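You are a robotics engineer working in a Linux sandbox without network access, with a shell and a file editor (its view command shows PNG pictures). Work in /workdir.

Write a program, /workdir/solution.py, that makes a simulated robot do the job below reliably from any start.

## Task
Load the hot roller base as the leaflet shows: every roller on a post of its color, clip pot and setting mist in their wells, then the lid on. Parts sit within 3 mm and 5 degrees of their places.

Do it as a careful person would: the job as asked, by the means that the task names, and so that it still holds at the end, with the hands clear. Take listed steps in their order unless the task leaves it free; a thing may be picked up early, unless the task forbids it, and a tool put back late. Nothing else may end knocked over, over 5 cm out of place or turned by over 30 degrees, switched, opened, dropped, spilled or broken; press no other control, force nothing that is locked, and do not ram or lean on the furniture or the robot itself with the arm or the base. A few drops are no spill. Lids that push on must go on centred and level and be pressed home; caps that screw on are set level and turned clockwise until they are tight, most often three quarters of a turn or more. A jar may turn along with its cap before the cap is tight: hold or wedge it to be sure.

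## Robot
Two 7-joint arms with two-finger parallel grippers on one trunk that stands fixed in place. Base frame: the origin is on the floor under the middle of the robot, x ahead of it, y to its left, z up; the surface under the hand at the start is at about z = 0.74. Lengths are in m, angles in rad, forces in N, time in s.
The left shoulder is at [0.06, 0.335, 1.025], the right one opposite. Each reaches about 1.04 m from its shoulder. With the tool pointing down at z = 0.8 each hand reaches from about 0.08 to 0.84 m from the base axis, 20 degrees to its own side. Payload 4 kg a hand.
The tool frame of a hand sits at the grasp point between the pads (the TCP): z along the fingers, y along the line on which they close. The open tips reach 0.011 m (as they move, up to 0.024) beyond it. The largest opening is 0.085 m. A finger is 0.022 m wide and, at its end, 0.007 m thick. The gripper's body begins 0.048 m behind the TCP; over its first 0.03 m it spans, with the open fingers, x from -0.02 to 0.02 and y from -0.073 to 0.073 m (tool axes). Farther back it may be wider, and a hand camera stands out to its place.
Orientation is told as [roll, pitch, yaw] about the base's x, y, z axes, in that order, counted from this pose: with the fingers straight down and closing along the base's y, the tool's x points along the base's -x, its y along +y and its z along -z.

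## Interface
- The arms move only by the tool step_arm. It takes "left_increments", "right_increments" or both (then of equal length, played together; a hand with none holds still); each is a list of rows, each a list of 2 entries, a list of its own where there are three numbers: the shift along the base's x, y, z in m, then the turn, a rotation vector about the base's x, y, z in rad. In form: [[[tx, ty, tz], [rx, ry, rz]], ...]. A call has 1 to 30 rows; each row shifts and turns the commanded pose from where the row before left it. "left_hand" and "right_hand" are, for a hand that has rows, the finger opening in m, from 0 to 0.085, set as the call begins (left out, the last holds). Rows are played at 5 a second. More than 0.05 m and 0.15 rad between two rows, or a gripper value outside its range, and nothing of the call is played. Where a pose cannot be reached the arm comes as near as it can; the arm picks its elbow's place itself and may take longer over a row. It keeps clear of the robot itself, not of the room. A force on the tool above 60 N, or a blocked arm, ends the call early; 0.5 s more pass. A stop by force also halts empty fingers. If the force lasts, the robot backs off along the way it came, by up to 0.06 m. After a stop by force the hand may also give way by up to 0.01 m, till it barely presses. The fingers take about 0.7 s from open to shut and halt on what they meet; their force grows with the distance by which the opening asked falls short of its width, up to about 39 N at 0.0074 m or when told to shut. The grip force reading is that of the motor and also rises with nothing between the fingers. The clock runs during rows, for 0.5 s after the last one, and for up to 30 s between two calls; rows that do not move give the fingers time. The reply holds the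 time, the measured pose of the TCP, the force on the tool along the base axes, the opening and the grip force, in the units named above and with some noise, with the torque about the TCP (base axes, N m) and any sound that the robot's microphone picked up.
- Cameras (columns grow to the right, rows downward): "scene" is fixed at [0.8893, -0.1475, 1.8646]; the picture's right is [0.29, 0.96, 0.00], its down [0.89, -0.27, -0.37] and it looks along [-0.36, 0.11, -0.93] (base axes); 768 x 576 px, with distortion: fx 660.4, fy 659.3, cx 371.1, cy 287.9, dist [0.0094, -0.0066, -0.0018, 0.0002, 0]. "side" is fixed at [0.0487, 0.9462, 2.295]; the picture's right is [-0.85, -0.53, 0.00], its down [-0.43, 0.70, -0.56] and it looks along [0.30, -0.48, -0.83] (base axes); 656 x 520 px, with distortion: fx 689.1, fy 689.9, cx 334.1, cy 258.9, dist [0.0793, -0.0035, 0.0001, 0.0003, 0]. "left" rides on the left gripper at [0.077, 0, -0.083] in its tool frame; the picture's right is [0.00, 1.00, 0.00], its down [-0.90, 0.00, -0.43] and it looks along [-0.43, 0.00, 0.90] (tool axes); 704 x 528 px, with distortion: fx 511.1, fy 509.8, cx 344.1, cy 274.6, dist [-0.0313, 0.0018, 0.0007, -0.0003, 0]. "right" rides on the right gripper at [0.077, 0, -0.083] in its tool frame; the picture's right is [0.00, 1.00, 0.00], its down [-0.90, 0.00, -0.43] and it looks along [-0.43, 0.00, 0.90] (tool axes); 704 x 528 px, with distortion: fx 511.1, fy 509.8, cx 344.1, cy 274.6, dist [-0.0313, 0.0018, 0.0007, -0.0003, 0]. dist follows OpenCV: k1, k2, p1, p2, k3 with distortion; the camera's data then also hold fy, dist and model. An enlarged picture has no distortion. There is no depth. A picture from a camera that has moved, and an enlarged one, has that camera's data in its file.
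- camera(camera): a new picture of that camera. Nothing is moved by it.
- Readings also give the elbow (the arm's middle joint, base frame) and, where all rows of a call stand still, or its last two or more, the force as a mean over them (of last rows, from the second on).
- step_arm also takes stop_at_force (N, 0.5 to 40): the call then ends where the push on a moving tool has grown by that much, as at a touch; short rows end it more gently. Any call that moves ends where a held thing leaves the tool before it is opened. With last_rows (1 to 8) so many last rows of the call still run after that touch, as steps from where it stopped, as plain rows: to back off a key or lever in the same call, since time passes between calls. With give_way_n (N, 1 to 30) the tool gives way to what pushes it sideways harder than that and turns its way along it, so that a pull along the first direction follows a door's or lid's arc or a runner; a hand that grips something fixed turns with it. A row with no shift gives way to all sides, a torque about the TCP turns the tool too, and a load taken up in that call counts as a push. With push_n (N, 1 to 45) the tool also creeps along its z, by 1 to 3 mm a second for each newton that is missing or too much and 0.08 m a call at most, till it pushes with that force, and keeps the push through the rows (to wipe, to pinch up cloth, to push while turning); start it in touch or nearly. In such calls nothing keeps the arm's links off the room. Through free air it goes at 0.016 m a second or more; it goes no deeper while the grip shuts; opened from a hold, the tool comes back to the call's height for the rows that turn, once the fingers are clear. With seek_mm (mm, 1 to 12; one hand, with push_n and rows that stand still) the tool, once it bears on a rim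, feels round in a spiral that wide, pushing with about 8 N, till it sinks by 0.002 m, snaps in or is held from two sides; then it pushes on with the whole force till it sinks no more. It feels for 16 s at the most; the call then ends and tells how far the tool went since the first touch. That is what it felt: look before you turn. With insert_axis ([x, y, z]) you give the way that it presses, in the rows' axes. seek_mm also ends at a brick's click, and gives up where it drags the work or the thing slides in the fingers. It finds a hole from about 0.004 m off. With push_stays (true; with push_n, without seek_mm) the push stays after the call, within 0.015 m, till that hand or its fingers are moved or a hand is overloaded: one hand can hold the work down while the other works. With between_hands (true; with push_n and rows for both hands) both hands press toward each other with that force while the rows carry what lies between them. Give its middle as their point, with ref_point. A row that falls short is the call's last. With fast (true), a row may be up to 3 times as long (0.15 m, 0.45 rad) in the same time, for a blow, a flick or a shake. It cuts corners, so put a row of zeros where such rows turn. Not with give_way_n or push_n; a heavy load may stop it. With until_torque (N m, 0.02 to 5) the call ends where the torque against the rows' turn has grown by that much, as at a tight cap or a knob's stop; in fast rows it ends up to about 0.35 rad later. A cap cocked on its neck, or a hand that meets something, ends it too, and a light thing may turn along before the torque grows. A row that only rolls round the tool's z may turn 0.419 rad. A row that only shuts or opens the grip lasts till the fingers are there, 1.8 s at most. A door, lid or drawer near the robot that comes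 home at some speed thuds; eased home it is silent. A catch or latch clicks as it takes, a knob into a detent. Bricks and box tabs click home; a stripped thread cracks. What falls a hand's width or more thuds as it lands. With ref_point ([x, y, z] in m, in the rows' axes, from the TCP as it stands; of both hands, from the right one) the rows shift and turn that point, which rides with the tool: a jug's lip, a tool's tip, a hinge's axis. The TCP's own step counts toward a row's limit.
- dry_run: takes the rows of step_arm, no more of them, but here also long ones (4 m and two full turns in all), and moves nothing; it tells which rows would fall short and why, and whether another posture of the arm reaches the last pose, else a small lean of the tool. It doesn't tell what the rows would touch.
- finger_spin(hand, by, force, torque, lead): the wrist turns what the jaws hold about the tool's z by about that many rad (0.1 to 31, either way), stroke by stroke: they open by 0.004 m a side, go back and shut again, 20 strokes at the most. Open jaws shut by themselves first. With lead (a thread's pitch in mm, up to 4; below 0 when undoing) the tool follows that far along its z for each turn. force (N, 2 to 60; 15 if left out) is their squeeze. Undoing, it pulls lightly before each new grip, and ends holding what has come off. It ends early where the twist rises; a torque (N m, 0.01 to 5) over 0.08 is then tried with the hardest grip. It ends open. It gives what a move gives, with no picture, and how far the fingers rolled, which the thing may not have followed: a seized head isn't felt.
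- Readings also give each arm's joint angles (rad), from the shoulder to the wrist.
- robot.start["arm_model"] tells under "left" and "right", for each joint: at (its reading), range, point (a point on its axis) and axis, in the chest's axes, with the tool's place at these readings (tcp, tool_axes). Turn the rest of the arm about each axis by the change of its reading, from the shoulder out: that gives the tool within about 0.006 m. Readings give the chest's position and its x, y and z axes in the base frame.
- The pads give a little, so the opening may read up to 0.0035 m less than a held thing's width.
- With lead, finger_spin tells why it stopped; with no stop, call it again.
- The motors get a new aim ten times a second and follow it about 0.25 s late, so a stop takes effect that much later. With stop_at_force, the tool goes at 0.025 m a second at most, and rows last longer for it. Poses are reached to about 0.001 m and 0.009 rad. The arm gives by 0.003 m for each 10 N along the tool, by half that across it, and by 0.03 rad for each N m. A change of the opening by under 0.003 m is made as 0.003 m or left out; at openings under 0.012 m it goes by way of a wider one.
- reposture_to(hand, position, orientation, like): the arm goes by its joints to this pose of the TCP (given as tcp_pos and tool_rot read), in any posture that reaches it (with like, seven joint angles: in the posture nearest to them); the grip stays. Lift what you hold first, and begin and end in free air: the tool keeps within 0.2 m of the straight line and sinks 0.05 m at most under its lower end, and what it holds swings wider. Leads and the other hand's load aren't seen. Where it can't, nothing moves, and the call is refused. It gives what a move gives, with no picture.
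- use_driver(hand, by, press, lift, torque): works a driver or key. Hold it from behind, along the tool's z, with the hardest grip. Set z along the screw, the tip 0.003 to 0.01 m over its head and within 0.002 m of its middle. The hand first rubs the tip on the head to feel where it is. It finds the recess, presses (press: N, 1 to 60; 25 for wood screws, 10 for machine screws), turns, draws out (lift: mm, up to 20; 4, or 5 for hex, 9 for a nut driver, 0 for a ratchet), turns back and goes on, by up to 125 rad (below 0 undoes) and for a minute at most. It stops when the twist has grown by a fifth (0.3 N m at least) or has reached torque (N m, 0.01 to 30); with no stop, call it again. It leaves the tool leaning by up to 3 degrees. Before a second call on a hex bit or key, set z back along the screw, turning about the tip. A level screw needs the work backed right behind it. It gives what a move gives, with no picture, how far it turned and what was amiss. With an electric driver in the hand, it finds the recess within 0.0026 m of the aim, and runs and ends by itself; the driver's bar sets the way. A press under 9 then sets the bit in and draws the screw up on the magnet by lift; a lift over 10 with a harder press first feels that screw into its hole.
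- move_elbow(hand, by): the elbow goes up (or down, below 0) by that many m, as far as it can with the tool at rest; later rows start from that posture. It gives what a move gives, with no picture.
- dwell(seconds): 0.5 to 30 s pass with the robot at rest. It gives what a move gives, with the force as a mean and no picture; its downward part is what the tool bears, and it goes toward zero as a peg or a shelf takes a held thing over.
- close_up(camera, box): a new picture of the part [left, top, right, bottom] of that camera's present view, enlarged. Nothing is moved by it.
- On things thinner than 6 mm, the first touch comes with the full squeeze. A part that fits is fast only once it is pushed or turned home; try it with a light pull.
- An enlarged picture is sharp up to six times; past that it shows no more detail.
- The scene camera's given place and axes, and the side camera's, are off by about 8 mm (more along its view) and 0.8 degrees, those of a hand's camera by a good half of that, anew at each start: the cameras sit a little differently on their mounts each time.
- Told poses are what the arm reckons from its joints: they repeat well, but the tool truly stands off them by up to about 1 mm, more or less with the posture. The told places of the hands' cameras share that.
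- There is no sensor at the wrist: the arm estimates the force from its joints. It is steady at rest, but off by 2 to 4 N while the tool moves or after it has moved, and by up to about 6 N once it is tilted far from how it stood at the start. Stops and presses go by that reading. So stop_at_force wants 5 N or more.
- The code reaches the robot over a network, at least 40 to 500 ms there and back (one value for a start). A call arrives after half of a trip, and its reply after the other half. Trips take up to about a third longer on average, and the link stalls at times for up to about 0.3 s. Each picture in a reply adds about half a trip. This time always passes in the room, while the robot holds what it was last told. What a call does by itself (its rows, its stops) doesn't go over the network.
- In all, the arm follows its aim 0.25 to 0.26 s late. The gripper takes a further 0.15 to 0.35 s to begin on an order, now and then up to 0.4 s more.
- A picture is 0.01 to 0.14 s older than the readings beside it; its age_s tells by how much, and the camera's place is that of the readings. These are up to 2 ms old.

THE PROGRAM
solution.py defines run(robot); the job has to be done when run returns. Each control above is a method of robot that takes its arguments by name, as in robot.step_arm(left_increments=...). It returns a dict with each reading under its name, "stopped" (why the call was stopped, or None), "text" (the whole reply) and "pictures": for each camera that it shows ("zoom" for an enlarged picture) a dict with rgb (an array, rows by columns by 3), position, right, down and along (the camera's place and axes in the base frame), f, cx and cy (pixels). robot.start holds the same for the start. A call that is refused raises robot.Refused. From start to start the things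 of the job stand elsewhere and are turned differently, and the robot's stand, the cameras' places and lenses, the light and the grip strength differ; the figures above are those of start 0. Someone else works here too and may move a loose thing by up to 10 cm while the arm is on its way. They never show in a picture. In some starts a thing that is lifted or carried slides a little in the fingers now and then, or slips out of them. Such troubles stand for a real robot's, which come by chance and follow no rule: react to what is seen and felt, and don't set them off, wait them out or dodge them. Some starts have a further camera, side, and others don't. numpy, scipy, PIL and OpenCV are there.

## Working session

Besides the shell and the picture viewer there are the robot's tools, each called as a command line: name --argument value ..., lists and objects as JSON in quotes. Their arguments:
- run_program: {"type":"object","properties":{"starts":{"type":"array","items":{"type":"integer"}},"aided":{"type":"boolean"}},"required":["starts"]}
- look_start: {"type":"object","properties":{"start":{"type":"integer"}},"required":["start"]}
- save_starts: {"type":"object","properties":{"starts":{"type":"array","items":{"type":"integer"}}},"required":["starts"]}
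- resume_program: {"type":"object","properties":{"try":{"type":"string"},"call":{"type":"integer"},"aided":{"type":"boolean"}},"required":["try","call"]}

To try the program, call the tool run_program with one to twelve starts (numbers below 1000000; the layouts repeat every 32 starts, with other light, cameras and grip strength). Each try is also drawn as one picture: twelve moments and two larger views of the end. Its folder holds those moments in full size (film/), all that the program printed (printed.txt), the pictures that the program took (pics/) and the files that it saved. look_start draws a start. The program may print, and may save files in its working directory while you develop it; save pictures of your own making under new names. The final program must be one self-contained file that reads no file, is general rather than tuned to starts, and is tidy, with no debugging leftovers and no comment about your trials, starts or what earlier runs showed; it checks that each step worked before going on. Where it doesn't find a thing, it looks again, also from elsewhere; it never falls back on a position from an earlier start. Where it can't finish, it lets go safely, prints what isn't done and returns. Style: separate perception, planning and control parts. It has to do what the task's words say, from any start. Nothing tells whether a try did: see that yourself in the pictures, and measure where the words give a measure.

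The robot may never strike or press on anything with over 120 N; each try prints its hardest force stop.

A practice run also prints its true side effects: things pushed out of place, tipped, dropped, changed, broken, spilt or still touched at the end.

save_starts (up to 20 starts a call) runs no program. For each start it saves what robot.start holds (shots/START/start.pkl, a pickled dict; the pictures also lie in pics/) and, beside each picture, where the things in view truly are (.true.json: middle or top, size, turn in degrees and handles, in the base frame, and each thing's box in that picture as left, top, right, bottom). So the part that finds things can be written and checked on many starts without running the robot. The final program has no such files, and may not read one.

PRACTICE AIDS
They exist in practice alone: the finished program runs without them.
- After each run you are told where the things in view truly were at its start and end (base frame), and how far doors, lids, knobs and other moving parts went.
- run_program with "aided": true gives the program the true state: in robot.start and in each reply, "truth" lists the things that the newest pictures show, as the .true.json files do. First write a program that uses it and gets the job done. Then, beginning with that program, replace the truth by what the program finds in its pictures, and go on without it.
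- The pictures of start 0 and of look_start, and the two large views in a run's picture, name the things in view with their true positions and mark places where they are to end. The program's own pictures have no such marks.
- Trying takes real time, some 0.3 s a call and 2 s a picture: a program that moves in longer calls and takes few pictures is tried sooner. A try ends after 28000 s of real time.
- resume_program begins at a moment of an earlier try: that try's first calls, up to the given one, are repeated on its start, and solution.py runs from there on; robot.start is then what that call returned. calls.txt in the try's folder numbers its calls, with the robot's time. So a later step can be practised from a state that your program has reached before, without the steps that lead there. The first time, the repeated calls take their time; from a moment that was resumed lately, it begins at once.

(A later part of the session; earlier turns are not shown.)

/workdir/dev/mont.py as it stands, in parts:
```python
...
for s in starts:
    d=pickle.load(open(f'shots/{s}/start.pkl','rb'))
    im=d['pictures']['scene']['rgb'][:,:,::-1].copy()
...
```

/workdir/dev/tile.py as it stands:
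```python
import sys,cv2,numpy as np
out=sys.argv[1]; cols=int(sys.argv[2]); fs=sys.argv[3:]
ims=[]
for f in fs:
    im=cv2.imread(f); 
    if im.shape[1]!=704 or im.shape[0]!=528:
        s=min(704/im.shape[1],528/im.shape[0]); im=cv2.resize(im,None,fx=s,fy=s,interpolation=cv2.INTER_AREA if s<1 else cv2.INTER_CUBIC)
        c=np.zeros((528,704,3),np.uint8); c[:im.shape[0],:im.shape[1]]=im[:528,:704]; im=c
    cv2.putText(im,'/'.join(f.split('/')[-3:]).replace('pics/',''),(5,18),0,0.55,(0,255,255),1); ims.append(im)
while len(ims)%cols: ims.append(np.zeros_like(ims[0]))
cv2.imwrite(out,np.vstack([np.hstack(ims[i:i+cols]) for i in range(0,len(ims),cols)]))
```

```bash
cd /workdir; P=runs/004_start0/pics; ls $P/*.png | tr '\n' ' '; head -24 runs/004_start0/printed.txt | cut -c1-220; F=($(ls $P/*.png | tail -n +5)); python3 dev/tile.py dev/t.png 2 ${F[@]:0:6};  python3 dev/tile.py dev/t2.png 2 ${F[@]:12:4} ${F[@]:19:1} ${F[@]:22:1}
```

```text
runs/004_start0/pics/000_left.png runs/004_start0/pics/000_right.png runs/004_start0/pics/000_scene.png runs/004_start0/pics/000_side.png runs/004_start0/pics/004_right.png runs/004_start0/pics/006_right.png runs/004_start0/pics/009_right.png runs/004_start0/pics/011_right.png runs/004_start0/pics/016_left.png runs/004_start0/pics/018_left.png runs/004_start0/pics/021_left.png runs/004_start0/pics/023_left.png runs/004_start0/pics/026_left.png runs/004_start0/pics/028_left.png runs/004_start0/pics/030_left.png runs/004_start0/pics/033_left.png runs/004_start0/pics/035_left.png runs/004_start0/pics/038_left.png runs/004_start0/pics/040_left.png runs/004_start0/pics/042_left.png runs/004_start0/pics/045_left.png runs/004_start0/pics/047_left.png runs/004_start0/pics/049_left.png runs/004_start0/pics/052_left.png runs/004_start0/pics/059_right.png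 runs/004_start0/pics/062_right.png runs/004_start0/pics/064_right.png runs/004_start0/pics/066_right.png runs/004_start0/pics/069_right.png runs/004_start0/pics/070_left.png -3.143592653589793 3.141592653589793
right t=5.6 goal [ 0.4  -0.45  1.05] 0 0.44 err mm [ 0.6  0.8 -0.5] rot [0.004 0.002 0.   ] F [ 1.5  1.1 -0.6] gap 0.0853 gf 0.1 q [-0.65 -0.12 -0.11  2.06 -0.31  0.85  0.7 ] None []
right t=7.5 goal [ 0.5685 -0.38    1.0923] 0 0.44 err mm [ 0.1  0.5 -0.3] rot [-0.005  0.001  0.001] F [-0.3  0.4 -1.8] gap 0.0853 gf 0.0 q [-0.38  0.19 -0.31  1.6   0.03  0.93  0.08] None []
right t=10.0 goal [ 0.6008 -0.3814  0.995 ] -1.05 0.26 err mm [ 0.1 -0.3  0.4] rot [-0.004  0.001 -0.004] F [ 0.4 -0.4 -0.2] gap 0.0853 gf 0.1 q [ 0.08  0.5   0.07  1.39  0.22  1.13 -1.15] None []
right t=14.1 goal [ 0.626  -0.335   0.9879] 1.05 0.0 err mm [ 0.6 -0.2 -1.1] rot [0.004 0.003 0.002] F [ 0.   1.  -0.7] gap 0.0853 gf 0.1 q [-0.23  0.71 -0.47  1.09  0.3   1.41  0.87] None []
right t=16.7 goal [ 0.5669 -0.38    0.9223] 0.0 0.44 err mm [-0.2  0.1  0.7] rot [-0.002  0.003  0.001] F [ 0.7  0.4 -0.8] gap 0.0853 gf 0.0 q [-0.31  0.38 -0.23  1.95  0.1   0.39  0.03] None []
right t=19.0 goal [ 0.35 -0.5   1.05] 0 0.17 err mm [-0.4 -0.6 -0.8] rot [ 0.001 -0.003 -0.001] F [ 0.   0.8 -0.3] gap 0.0853 gf 0.1 q [-0.81 -0.02 -0.17  1.89 -0.12  1.13  0.68] None []
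left t=24.6 goal [0.5  0.25 1.05] 0 0.44 err mm [-0.6  0.5  0.3] rot [ 0.002 -0.006  0.001] F [ 1.4  0.2 -0.3] gap 0.0853 gf 0.2 q [ 0.36  0.06  0.12  1.89  0.14  0.77 -0.32] None []
left t=25.9 goal [0.5487 0.3    1.1123] 0.0 0.44 err mm [-0.2 -0.2 -0.6] rot [-0.004  0.005 -0.001] F [ 2.6 -0.2  0.7] gap 0.0853 gf 0.1 q [ 0.24  0.12  0.18  1.62  0.    0.98 -0.06] None []
left t=27.4 goal [0.5477 0.3    0.9923] 0.0 0.44 err mm [-0.3  0.4  0.1] rot [ 0.005 -0.002 -0.003] F [2.1 2.4 0.3] gap 0.0853 gf 0.0 q [ 0.22  0.21  0.17  1.91 -0.01  0.59 -0.05] None []
left t=30.3 goal [0.569  0.2697 0.9923] 1.22 0.44 err mm [ 0.9 -0.9  0.3] rot [-0.001 -0.004  0.005] F [ 0.5  0.5 -0.8] gap 0.0853 gf 0.1 q [ 0.81  0.58  0.73  1.46  0.06  1.15 -1.43] None []
left t=31.9 goal [0.5978 0.3489 0.9879] 1.22 0.0 err mm [0.  0.8 0.1] rot [-0.007  0.001 -0.004] F [ 1.  -0.7 -1.7] gap 0.0853 gf 0.1 q [ 0.25  0.62  0.54  1.25 -0.31  1.36 -0.95] None []
left t=36.6 goal [0.5978 0.2511 0.9879] -1.22 0.0 err mm [-0.3 -0.1 -0.3] rot [-0.004 -0.004  0.002] F [ 1.3  1.1 -0.7] gap 0.0853 gf 0.0 q [ 0.1   0.6  -0.07  1.21  0.04  1.32  1.05] None []
left t=38.2 goal [0.569  0.3303 0.9923] -1.22 0.44 err mm [0.2 0.1 0.2] rot [ 0.001 -0.001  0.001] F [ 2.   0.6 -0.4] gap 0.0853 gf 0.2 q [-0.41  0.49 -0.23  1.5  -0.36  1.12  1.58] None []
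left t=40.8 goal [0.4897 0.3329 0.9696] -0.35 0.79 err mm [-0.9 -0.1 -0.4] rot [0.004 0.002 0.002] F [2.1 0.6 0.4] gap 0.0853 gf 0.1 q [-0.7   0.14 -0.41  2.38 -1.63  0.39  2.17] None []
left t=43.1 goal [0.5491 0.3113 0.9123] -0.35 0.44 err mm [ 0.6 -0.5  0.2] rot [-0.003 -0.004 -0.006] F [ 0.8  0.4 -0.2] gap 0.0853 gf 0.0 q [ 0.08  0.36  0.2   2.02 -0.64  0.44  0.99] None []
left t=46.5 goal [ 0.4867 -0.038   1.1123] 0.0 0.44 err mm [ 0.1 -0.3  0.8] rot [ 0.    -0.002  0.007] F [2.8 0.7 0.5] gap 0.0853 gf 0.0 q [ 1.3   0.42  0.66  1.27  0.04  1.2  -0.74] None []
left t=48.1 goal [ 0.4857 -0.038   0.9923] 0.0 0.44 err mm [-0.4  1.2 -0.9] rot [-0.002 -0.002 -0.002] F [0.1 0.6 0.4] gap 0.0853 gf 0.0 q [ 1.3   0.49  0.62  1.57  0.03  0.84 -0.8 ] None []
left t=51.0 goal [ 0.507  -0.0683  0.9923] 1.22 0.44 err mm [ 1.3 -1.   0.6] rot [-0.002 -0.001 -0.001] F [-0.7  0.2  0.2] gap 0.0853 gf 0.1 q [ 1.12  1.01  0.84  0.61 -0.26  1.81 -1.83] None []
left t=52.6 goal [0.5358 0.0109 0.9879] 1.22 0.0 err mm [-0.7 -0.6  0.5] rot [-0.004 -0.001  0.002] F [ 2.7  0.  -1.6] gap 0.0853 gf 0.0 q [ 0.92  0.73  0.71  1.09 -0.46  1.46 -1.52] None []
left t=57.3 goal [ 0.5358 -0.0869  0.9879] -1.22 0.0 err mm [-0.2  0.9 -0.5] rot [-0.    -0.005  0.   ] F [ 0.5  1.3 -0.3] gap 0.0853 gf 0.1 q [ 0.79  0.85  0.2   0.74 -0.15  1.55  0.57] None []
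left t=59.0 goal [ 0.507  -0.0077  0.9923] -1.22 0.44 err mm [-0.9 -0.5  0.1] rot [ 0.002 -0.001 -0.001] F [ 1.7 -0.1  0.4] gap 0.0853 gf 0.0 q [ 0.52  0.42  0.04  1.6  -0.41  0.83  0.97] None []
left t=61.6 goal [ 0.4277 -0.0051  0.9696] -0.35 0.79 err mm [ 0.4  0.1 -0.4] rot [-0.     0.002 -0.002] F [ 2.9  2.3 -0.5] gap 0.0853 gf 0.1 q [ 1.89  0.43  1.17  2.22 -0.41  0.04 -0.14] None []
left t=63.1 goal [ 0.4871 -0.0267  0.9123] -0.35 0.44 err mm [ 0.5  0.1 -0.1] rot [ 0.001 -0.002  0.004] F [2.2 1.4 0.3] gap 0.0853 gf 0.0 q [ 1.31  0.57  0.77  1.81 -0.48  0.52  0.01] None []
```

View /workdir/dev/t.png

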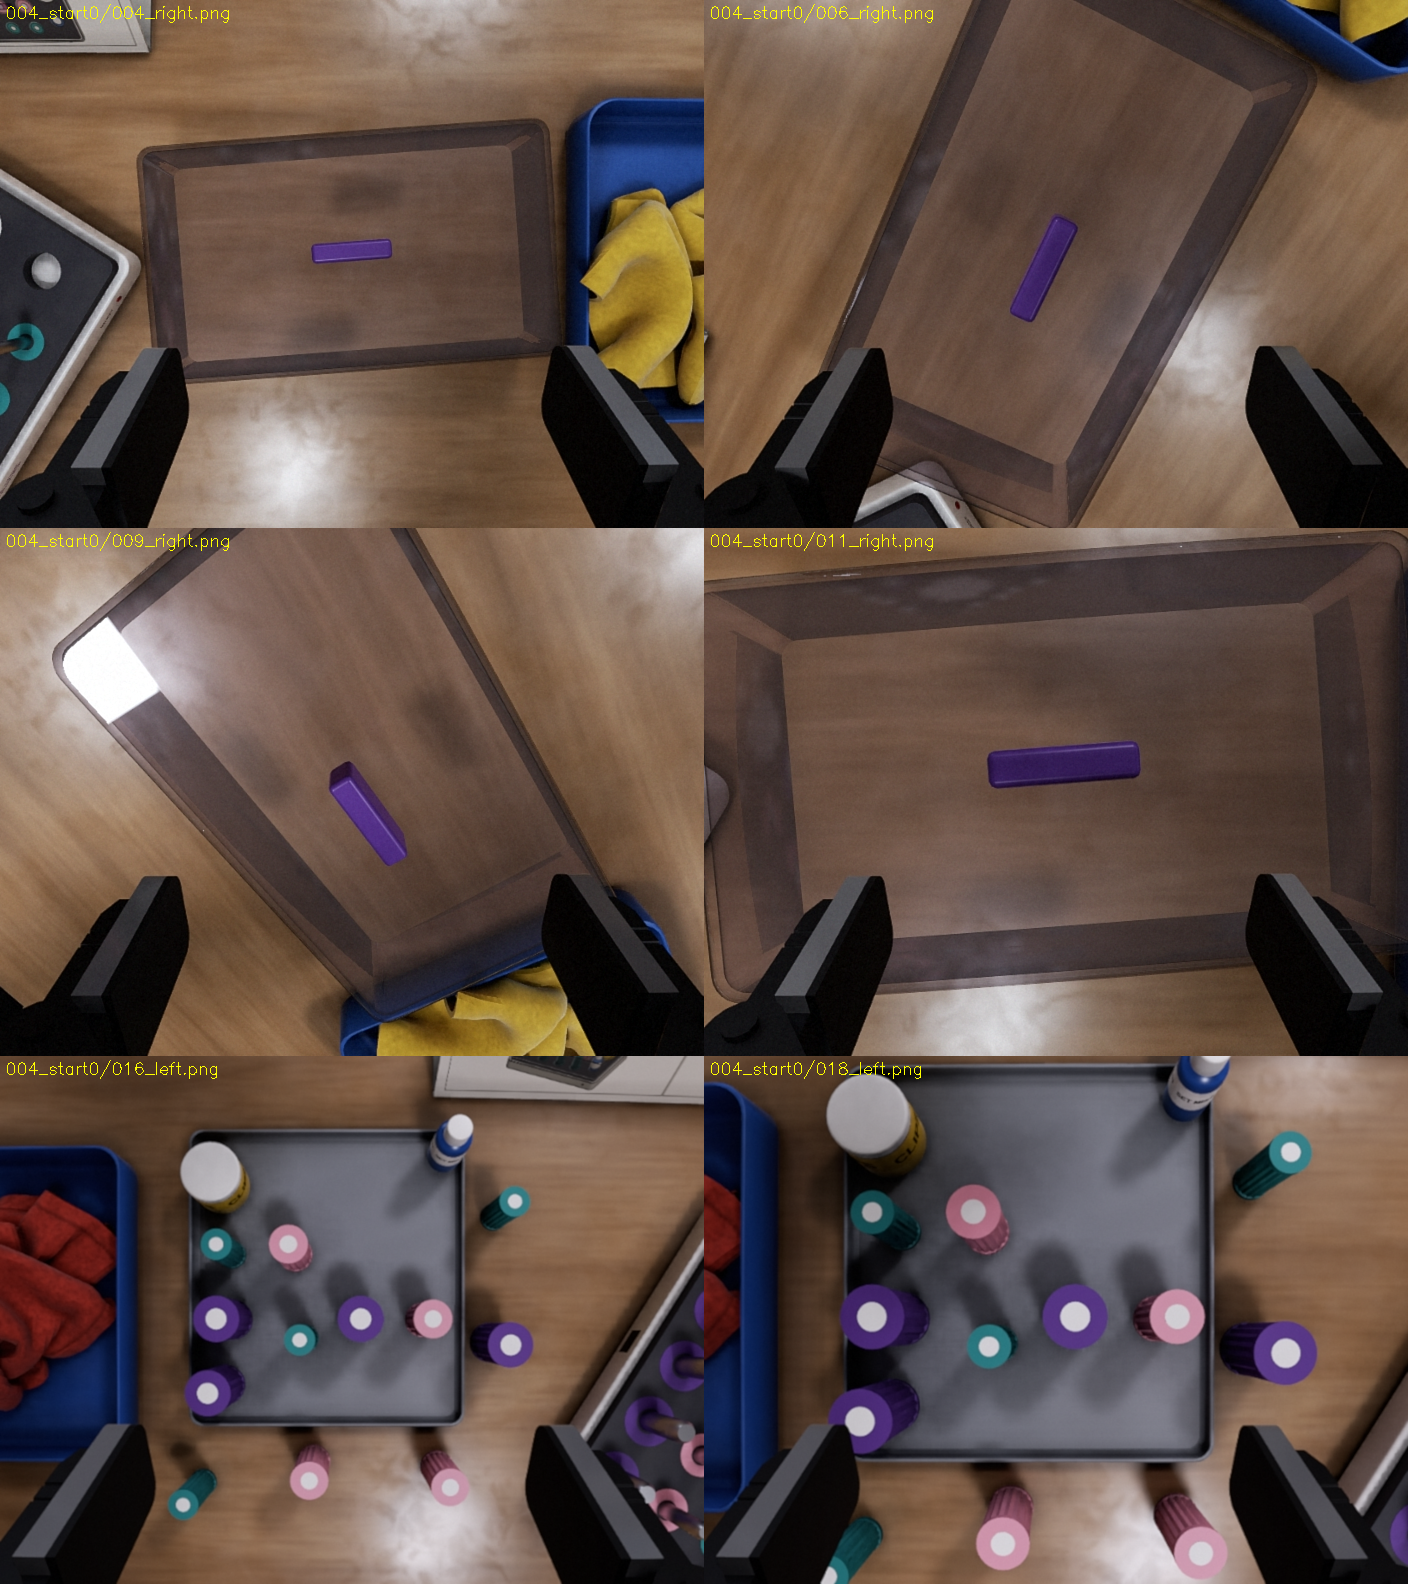

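View /workdir/dev/t2.png

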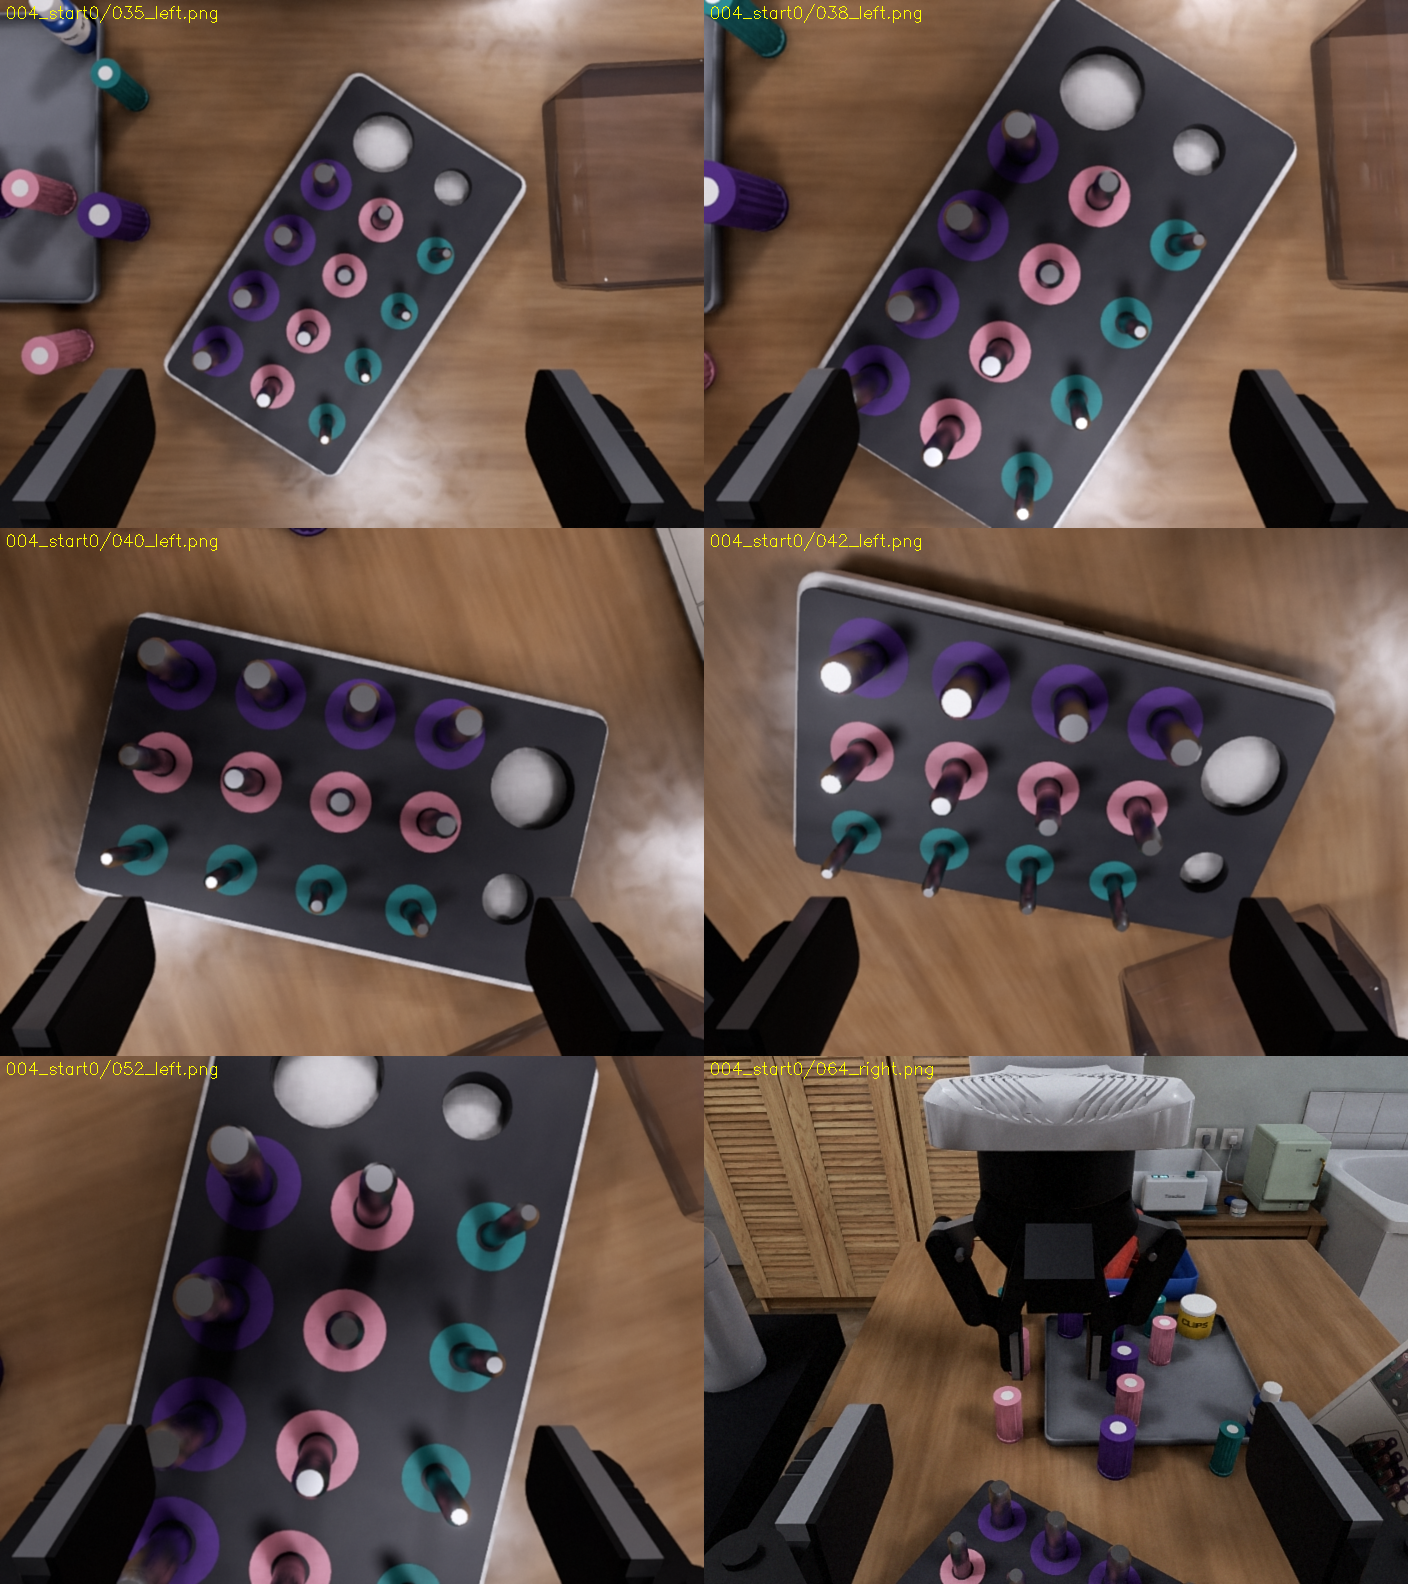

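```bash
cd /workdir; cat > dev/io_.py <<'E'
import json,cv2,numpy as np,glob,pickle
def load(f):
    d=json.load(open(f[:-4]+'.json')); d['rgb']=cv2.imread(f)[:,:,::-1].copy(); return d
E
cat > dev/cam0.py <<'E'
import numpy as np,cv2
from scipy.spatial.transform import Rotation as Rot
class Cam:
    def __init__(s,d,m=np.zeros(7)):
        A=np.array([d['right'],d['down'],d['along']],float).T
        u,_,v=np.linalg.svd(A);A=u@v
        s.p=np.array(d['position'])+A@m[:3]; s.A=A@Rot.from_rotvec(m[3:6]).as_matrix()
        k=1+m[6]
        s.K=np.array([[d['f']*k,0,d['cx']],[0,d.get('fy',d['f'])*k,d['cy']],[0,0,1]]); s.D=np.array(d.get('dist',[0]*5),float)
    def proj(s,P):
        Q=(np.asarray(P,float)-s.p)@s.A; x=Q[...,0]/Q[...,2]; y=Q[...,1]/Q[...,2]; r=x*x+y*y
        k1,k2,p1,p2,k3=s.D; g=1+r*(k1+r*(k2+r*k3))
        return np.stack([s.K[0,0]*(x*g+2*p1*x*y+p2*(r+2*x*x))+s.K[0,2], s.K[1,1]*(y*g+p1*(r+2*y*y)+2*p2*x*y)+s.K[1,2]],-1)
    def rays(s,uv):
        n=cv2.undistortPoints(np.asarray(uv,float).reshape(-1,1,2),s.K,s.D).reshape(-1,2)
        return np.c_[n,np.ones(len(n))]@s.A.T
    def plane(s,uv,z):
        r=s.rays(uv); return s.p+r*((z-s.p[2])/r[:,2])[:,None]
E
cat > dev/prof.py <<'E'
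import sys; sys.path.insert(0,'dev')
from io_ import *; from cam0 import *
out=[]
for n in ('059','062','064','066','069'):
    d=load(f'runs/004_start0/pics/{n}_right.png'); c=Cam(d)
    # plane y=0.05-0.011 ; 3 px per mm
    X,Z=np.meshgrid(np.arange(-0.09,0.11,1/2500),np.arange(0.17,-0.04,-1/2500))
    yy=0.05-0.011 if n!='069' else 0.05
    uv=c.proj(np.stack([0.5+X,np.full_like(X,yy),1.0+Z],-1)).astype(np.float32)
    im=cv2.remap(d['rgb'],uv[...,0],uv[...,1],cv2.INTER_CUBIC)[:,:,::-1]
    im=(255*(im/255.)**0.5).astype(np.uint8).copy()
    for k in range(-8,12,2):
        x=int((k*0.01+0.09)*2500); cv2.line(im,(x,0),(x,im.shape[0]),(0,255,0),1); cv2.putText(im,str(k*10),(x,12),0,0.4,(0,0,255))
    for k in range(-2,17,2):
        y=int((0.17-k*0.01)*2500); cv2.line(im,(0,y),(im.shape[1],y),(0,255,0),1); cv2.putText(im,str(k*10),(0,y),0,0.4,(0,0,255))
    out.append(im)
out.append(out[0]*0)
cv2.imwrite('dev/t.png',np.vstack([np.hstack(out[:3]),np.hstack(out[3:])]))
E
python3 dev/prof.py
cat > dev/ba.py <<'E'
import sys; sys.path.insert(0,'dev')
from io_ import *; from cam0 import *
from scipy.optimize import least_squares
T=[t for t in json.load(open('shots/0/pics/000_scene.true.json'))['things'] if t['name'].endswith('hot roller')]
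P0=np.array([[*t['centre'][:2],t['foot_top_z'][1]] for t in T]); rad=np.array([t['size'][0]/2 for t in T])
obs=[]
pics=[load(f'runs/004_start0/pics/{n}_left.png') for n in ('000','016','018','021','023','026','028','030','033','035')][1:]
for i,d in enumerate(pics):
    c=Cam(d); g=d['rgb'][:,:,1].astype(np.float32)
    for j,p in enumerate(P0):
        q=p.copy()
        ok=True
        for it in range(3):
            r=rad[j]*(0.8 if it==0 else 0.7)
            X,Y=np.meshgrid(np.linspace(-r,r,61),np.linspace(-r,r,61))
            uv=c.proj(np.stack([q[0]+X,q[1]+Y,np.full_like(X,q[2])],-1)).astype(np.float32)
            if uv.min()<0 or uv[...,0].max()>703 or uv[...,1].max()>527: ok=False;break
            w=cv2.remap(g,uv[...,0],uv[...,1],cv2.INTER_LINEAR); m=X**2+Y**2<r*r
            lo,hi=np.percentile(w[m],[25,88])
            if hi<150 or hi-lo<30: ok=False;break
            a=np.clip((w-lo)/(hi-lo)*2-0.5,0,1)*m
            q[:2]+=[(a*X).sum()/a.sum(),(a*Y).sum()/a.sum()]
            rr=np.sqrt(a.sum()*(2*r/60)**2/np.pi)
        if ok and abs(rr/rad[j]-0.46)<0.04: obs.append((i,j,c.proj(q),rr))
print(len(obs))
for k in (0.0185,0.0155,0.0125): print(k,np.median([o[3] for o in obs if rad[o[1]]==k]))
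for usef in (0,1):
    def res(x):
        m=np.r_[x[:6],x[6]*usef]; P=x[7:].reshape(-1,3); cs=[Cam(d,m) for d in pics]
        return np.r_[np.concatenate([cs[i].proj(P[j])-uv for i,j,uv,_ in obs]),x[6]]
    s=least_squares(res,np.r_[np.zeros(7),P0.ravel()],x_scale=1e-3,loss='soft_l1')
    print((s.x[:7]*1000).round(2),'rms',s.fun.std()); E=(s.x[7:].reshape(-1,3)-P0)*1000; print(E.mean(0).round(2),E.std(0).round(2))
    r=s.fun[:-1].reshape(-1,2)
    for i in range(len(pics)):
        k=[n for n,o in enumerate(obs) if o[0]==i]; print(i,len(k),r[k].mean(0).round(2),r[k].std(0).round(2))
    np.save('dev/m0.npy',np.r_[s.x[:6],s.x[6]*usef]) if usef==0 else 0
E
python3 dev/ba.py
```

```text
84
0.0185 0.008656518719655965
0.0155 0.007137988750828167
0.0125 0.00584681249068879
[ 2.12  0.4   3.69  2.97 -4.62 -0.9  -0.  ] rms 0.5990311379091983
[-0.05 -1.04 -0.54] [0.31 0.53 0.39]
0 12 [-0.04  0.32] [0.1  0.14]
1 11 [-0.43  0.29] [0.14 0.24]
2 10 [-0.17  0.05] [0.31 0.18]
3 10 [ 0.52 -0.26] [0.24 0.09]
4 11 [-0.19 -0.03] [0.25 0.23]
5 10 [ 0.53 -0.11] [1.91 0.42]
6 9 [ 0.44 -0.52] [0.06 0.1 ]
7 7 [0.1  0.32] [0.29 0.32]
8 4 [-0.2  -0.05] [0.23 0.21]
[ 1.95  0.43  4.99  3.09 -4.11 -0.99 -4.82] rms 0.5923903649496076
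[-0.06 -1.03 -0.44] [0.32 0.53 0.39]
0 12 [-0.1   0.32] [0.1  0.18]
1 11 [-0.42  0.29] [0.14 0.23]
2 10 [-0.2   0.07] [0.27 0.16]
3 10 [ 0.52 -0.28] [0.24 0.12]
4 11 [-0.18 -0.02] [0.24 0.19]
5 10 [ 0.53 -0.09] [1.92 0.41]
6 9 [ 0.41 -0.53] [0.09 0.09]
7 7 [0.11 0.25] [0.13 0.23]
8 4 [-0.02 -0.02] [0.18 0.15]
```

View /workdir/dev/t.png

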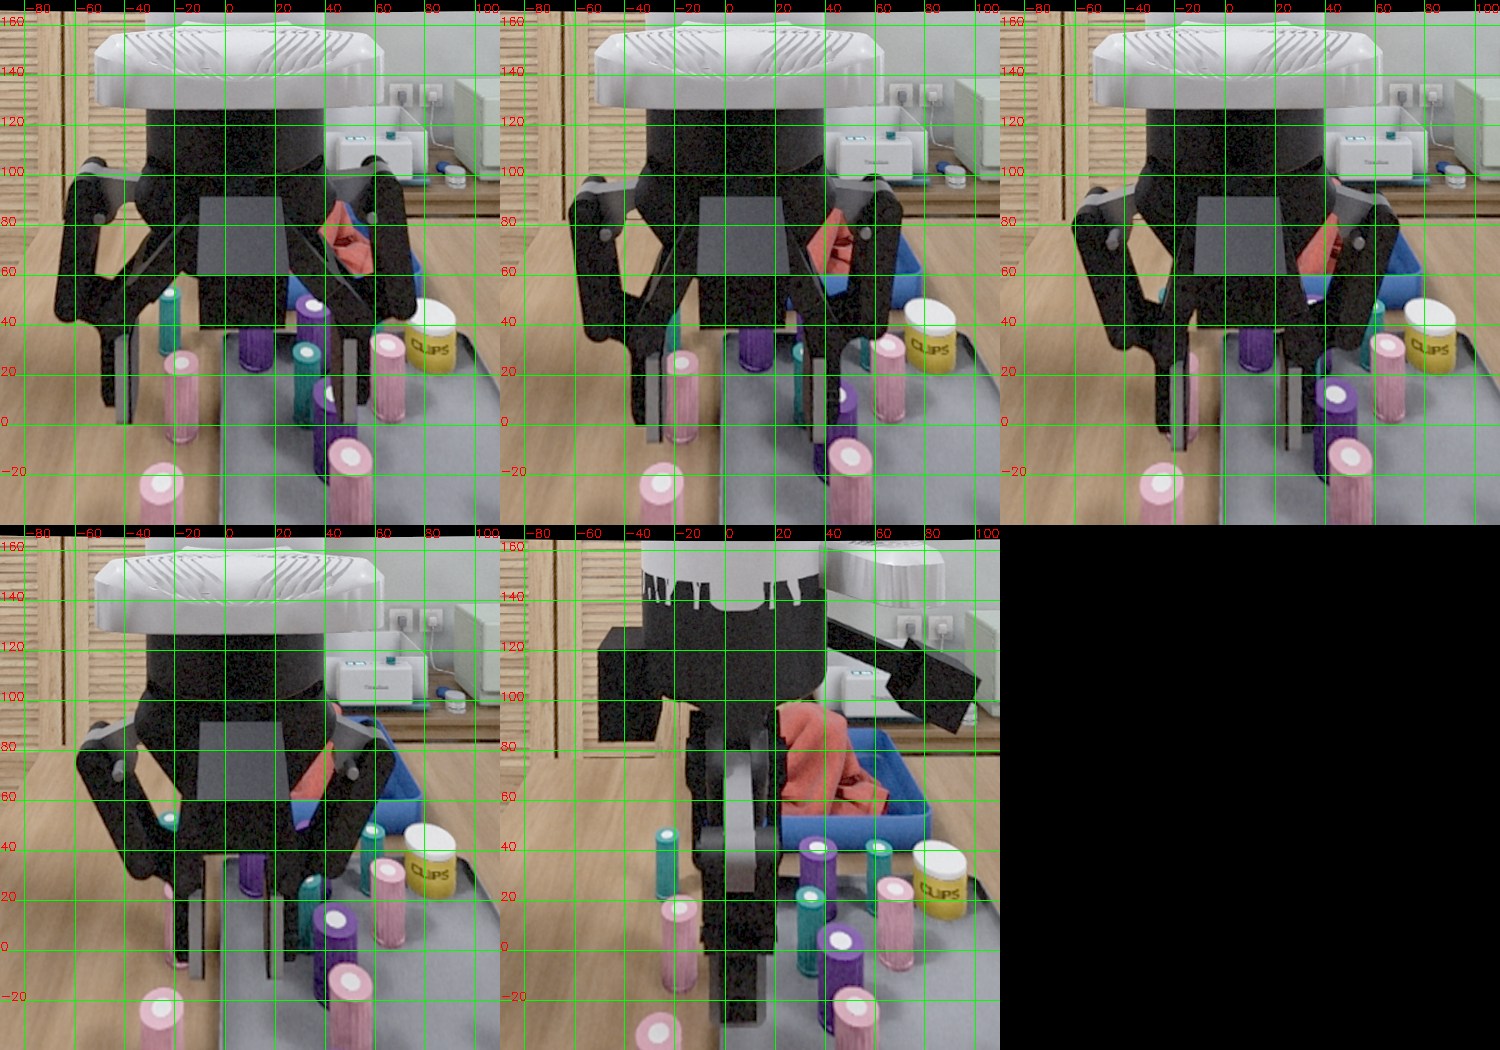

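```bash
cd /workdir; cat > dev/rect.py <<'E'
import sys; sys.path.insert(0,'dev')
from io_ import *; from cam0 import *
m=np.load('dev/m0.npy')
def rect(f,z,pose=(0.518,-0.039,np.radians(-32)),s=4000):
    d=load(f); c=Cam(d,m)
    U,V=np.meshgrid(np.arange(-0.17,0.17,1/s),np.arange(0.105,-0.105,-1/s))
    cs,sn=np.cos(pose[2]),np.sin(pose[2])
    uv=c.proj(np.stack([pose[0]+cs*U-sn*V,pose[1]+sn*U+cs*V,np.full_like(U,z)],-1)).astype(np.float32)
    return cv2.remap(d['rgb'],uv[...,0],uv[...,1],cv2.INTER_CUBIC)[:,:,::-1]
a=[rect(f'runs/004_start0/pics/{n}_left.png',0.780) for n in ('035','040','042','045','049')]
im=np.median(np.array(a),0).astype(np.uint8)
im=(255*(im/255.)**0.7).astype(np.uint8).copy()
for k in range(-16,17,2):
    x=int((k*0.01+0.17)*4000); cv2.line(im,(x,0),(x,im.shape[0]),(0,160,0),1); cv2.putText(im,str(k*10),(x,12),0,0.4,(0,0,255))
for k in range(-10,11,2):
    y=int((0.105-k*0.01)*4000); cv2.line(im,(0,y),(im.shape[1],y),(0,160,0),1); cv2.putText(im,str(k*10),(0,y),0,0.4,(0,0,255))
cv2.imwrite('dev/t.png',im)
E
python3 dev/rect.py
```

```text
(no output)
```

View /workdir/dev/t.png

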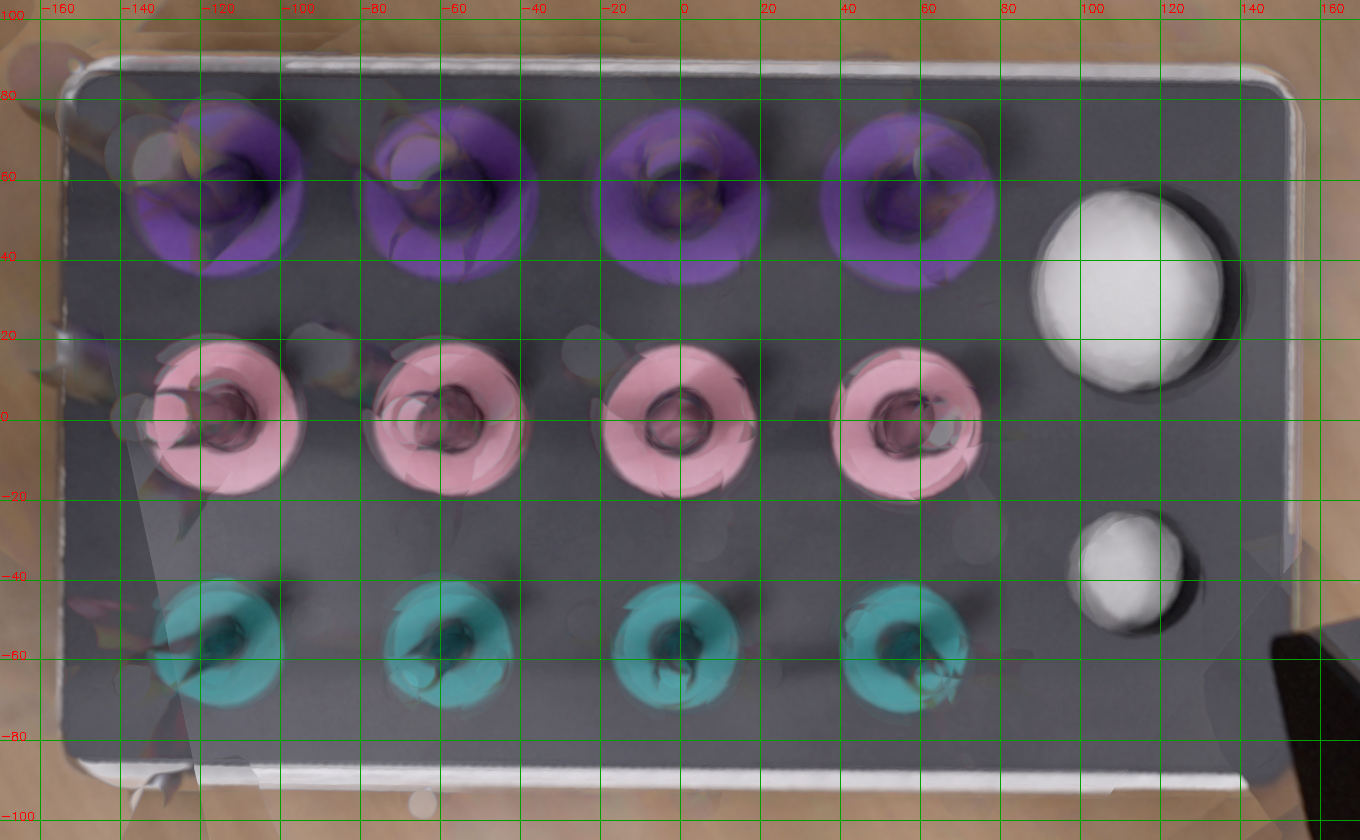

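```bash
cd /workdir; cat > dev/cols.py <<'E'
import sys; sys.path.insert(0,'dev')
from io_ import *; from cam0 import *
ims=[]
for s in range(16):
    d=pickle.load(open(f'shots/{s}/start.pkl','rb'))
    for cam in ('left','right'):
        im=d['pictures'][cam]['rgb'][:,:,::-1]; im=cv2.resize(im,(352,264),interpolation=cv2.INTER_AREA); cv2.putText(im,f'{s}{cam[0]}',(5,18),0,0.6,(0,255,255),2); ims.append(im)
    p=d['pictures']['left']; c=Cam(p)
    T=[t for t in json.load(open(f'shots/{s}/pics/000_left.true.json'))['things'] if t['name'].endswith('hot roller')]
    out={}
    for t in T:
        q=np.array([*t['centre'][:2],t['foot_top_z'][1]]); R=t['size'][0]/2; ok=True
        for it in range(5):
            r=R*(0.9 if it<2 else 0.7)
            X,Y=np.meshgrid(np.linspace(-r,r,41),np.linspace(-r,r,41))
            uv=c.proj(np.stack([q[0]+X,q[1]+Y,np.full_like(X,q[2])],-1)).astype(np.float32)
            if uv.min()<0 or uv[...,0].max()>703 or uv[...,1].max()>527: ok=False;break
            W=cv2.remap(p['rgb'],uv[...,0],uv[...,1],cv2.INTER_LINEAR); w=W[...,1].astype(float); m=X**2+Y**2<r*r
            lo,hi=np.percentile(w[m],[25,92])
            if hi<100 or hi-lo<15: ok=False;break
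            a=np.clip((w-lo)/(hi-lo)*2-0.5,0,1)*m
            q[:2]+=[(a*X).sum()/a.sum(),(a*Y).sum()/a.sum()]
        if ok:
            rr=np.hypot(X,Y)/R
            out.setdefault(t['name'][0],[]).append(np.r_[np.median(W[rr<0.3],0),np.median(W[(rr>0.6)&(rr<0.85)],0)])
    print(s,{k:np.median(v,0).astype(int).tolist() for k,v in out.items()})
cv2.imwrite('dev/t.png',np.vstack([np.hstack(ims[i:i+6]) for i in range(0,30,6)]))
E
python3 dev/cols.py
```

```text
0 {'l': [208, 205, 210, 75, 42, 120], 'm': [213, 210, 215, 202, 138, 162], 's': [217, 214, 220, 36, 119, 126]}
1 {'l': [237, 233, 230, 117, 77, 158], 'm': [241, 237, 235, 234, 182, 194], 's': [238, 235, 232, 67, 155, 154]}
2 {'l': [239, 233, 236, 112, 70, 154], 'm': [234, 228, 230, 226, 163, 182], 's': [239, 233, 235, 60, 149, 151]}
3 {'l': [185, 185, 192, 70, 45, 115], 'm': [203, 203, 209, 194, 141, 167], 's': [181, 182, 189, 31, 97, 107]}
4 {'l': [236, 235, 232, 123, 79, 165], 'm': [236, 236, 233, 230, 184, 196], 's': [238, 239, 236, 78, 170, 170]}
5 {'l': [203, 198, 197, 100, 68, 130], 'm': [202, 198, 197, 197, 149, 161], 's': [201, 199, 199, 81, 136, 136]}
6 {'l': [255, 252, 248, 127, 75, 168], 'm': [238, 230, 225, 228, 163, 174], 's': [214, 206, 198, 42, 109, 106]}
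7 {'l': [201, 199, 195, 73, 45, 109], 'm': [201, 199, 195, 193, 136, 149], 's': [198, 197, 192, 40, 104, 104]}
8 {'l': [230, 227, 221, 123, 84, 154], 'm': [221, 218, 211, 214, 161, 170], 's': [217, 213, 207, 56, 135, 129]}
9 {'l': [219, 215, 210, 94, 64, 124], 'm': [245, 242, 238, 237, 177, 190], 's': [229, 226, 223, 57, 136, 133]}
10 {'l': [234, 221, 212, 113, 67, 133], 'm': [228, 214, 204, 219, 150, 157], 's': [221, 215, 207, 59, 119, 111]}
11 {'l': [255, 255, 255, 159, 99, 197], 'm': [255, 255, 255, 255, 194, 203], 's': [255, 255, 255, 98, 218, 207]}
12 {'l': [207, 199, 194, 93, 65, 129], 'm': [217, 198, 193, 198, 149, 155], 's': [215, 206, 200, 57, 138, 136]}
13 {'l': [250, 234, 223, 115, 67, 149], 'm': [247, 234, 222, 242, 168, 177], 's': [251, 232, 222, 63, 148, 146]}
14 {'l': [255, 255, 255, 169, 125, 216], 'm': [255, 255, 255, 255, 234, 248], 's': [254, 255, 255, 107, 215, 217]}
15 {'l': [242, 235, 229, 127, 77, 157], 'm': [241, 235, 229, 235, 182, 189], 's': [245, 240, 233, 77, 165, 158]}
```

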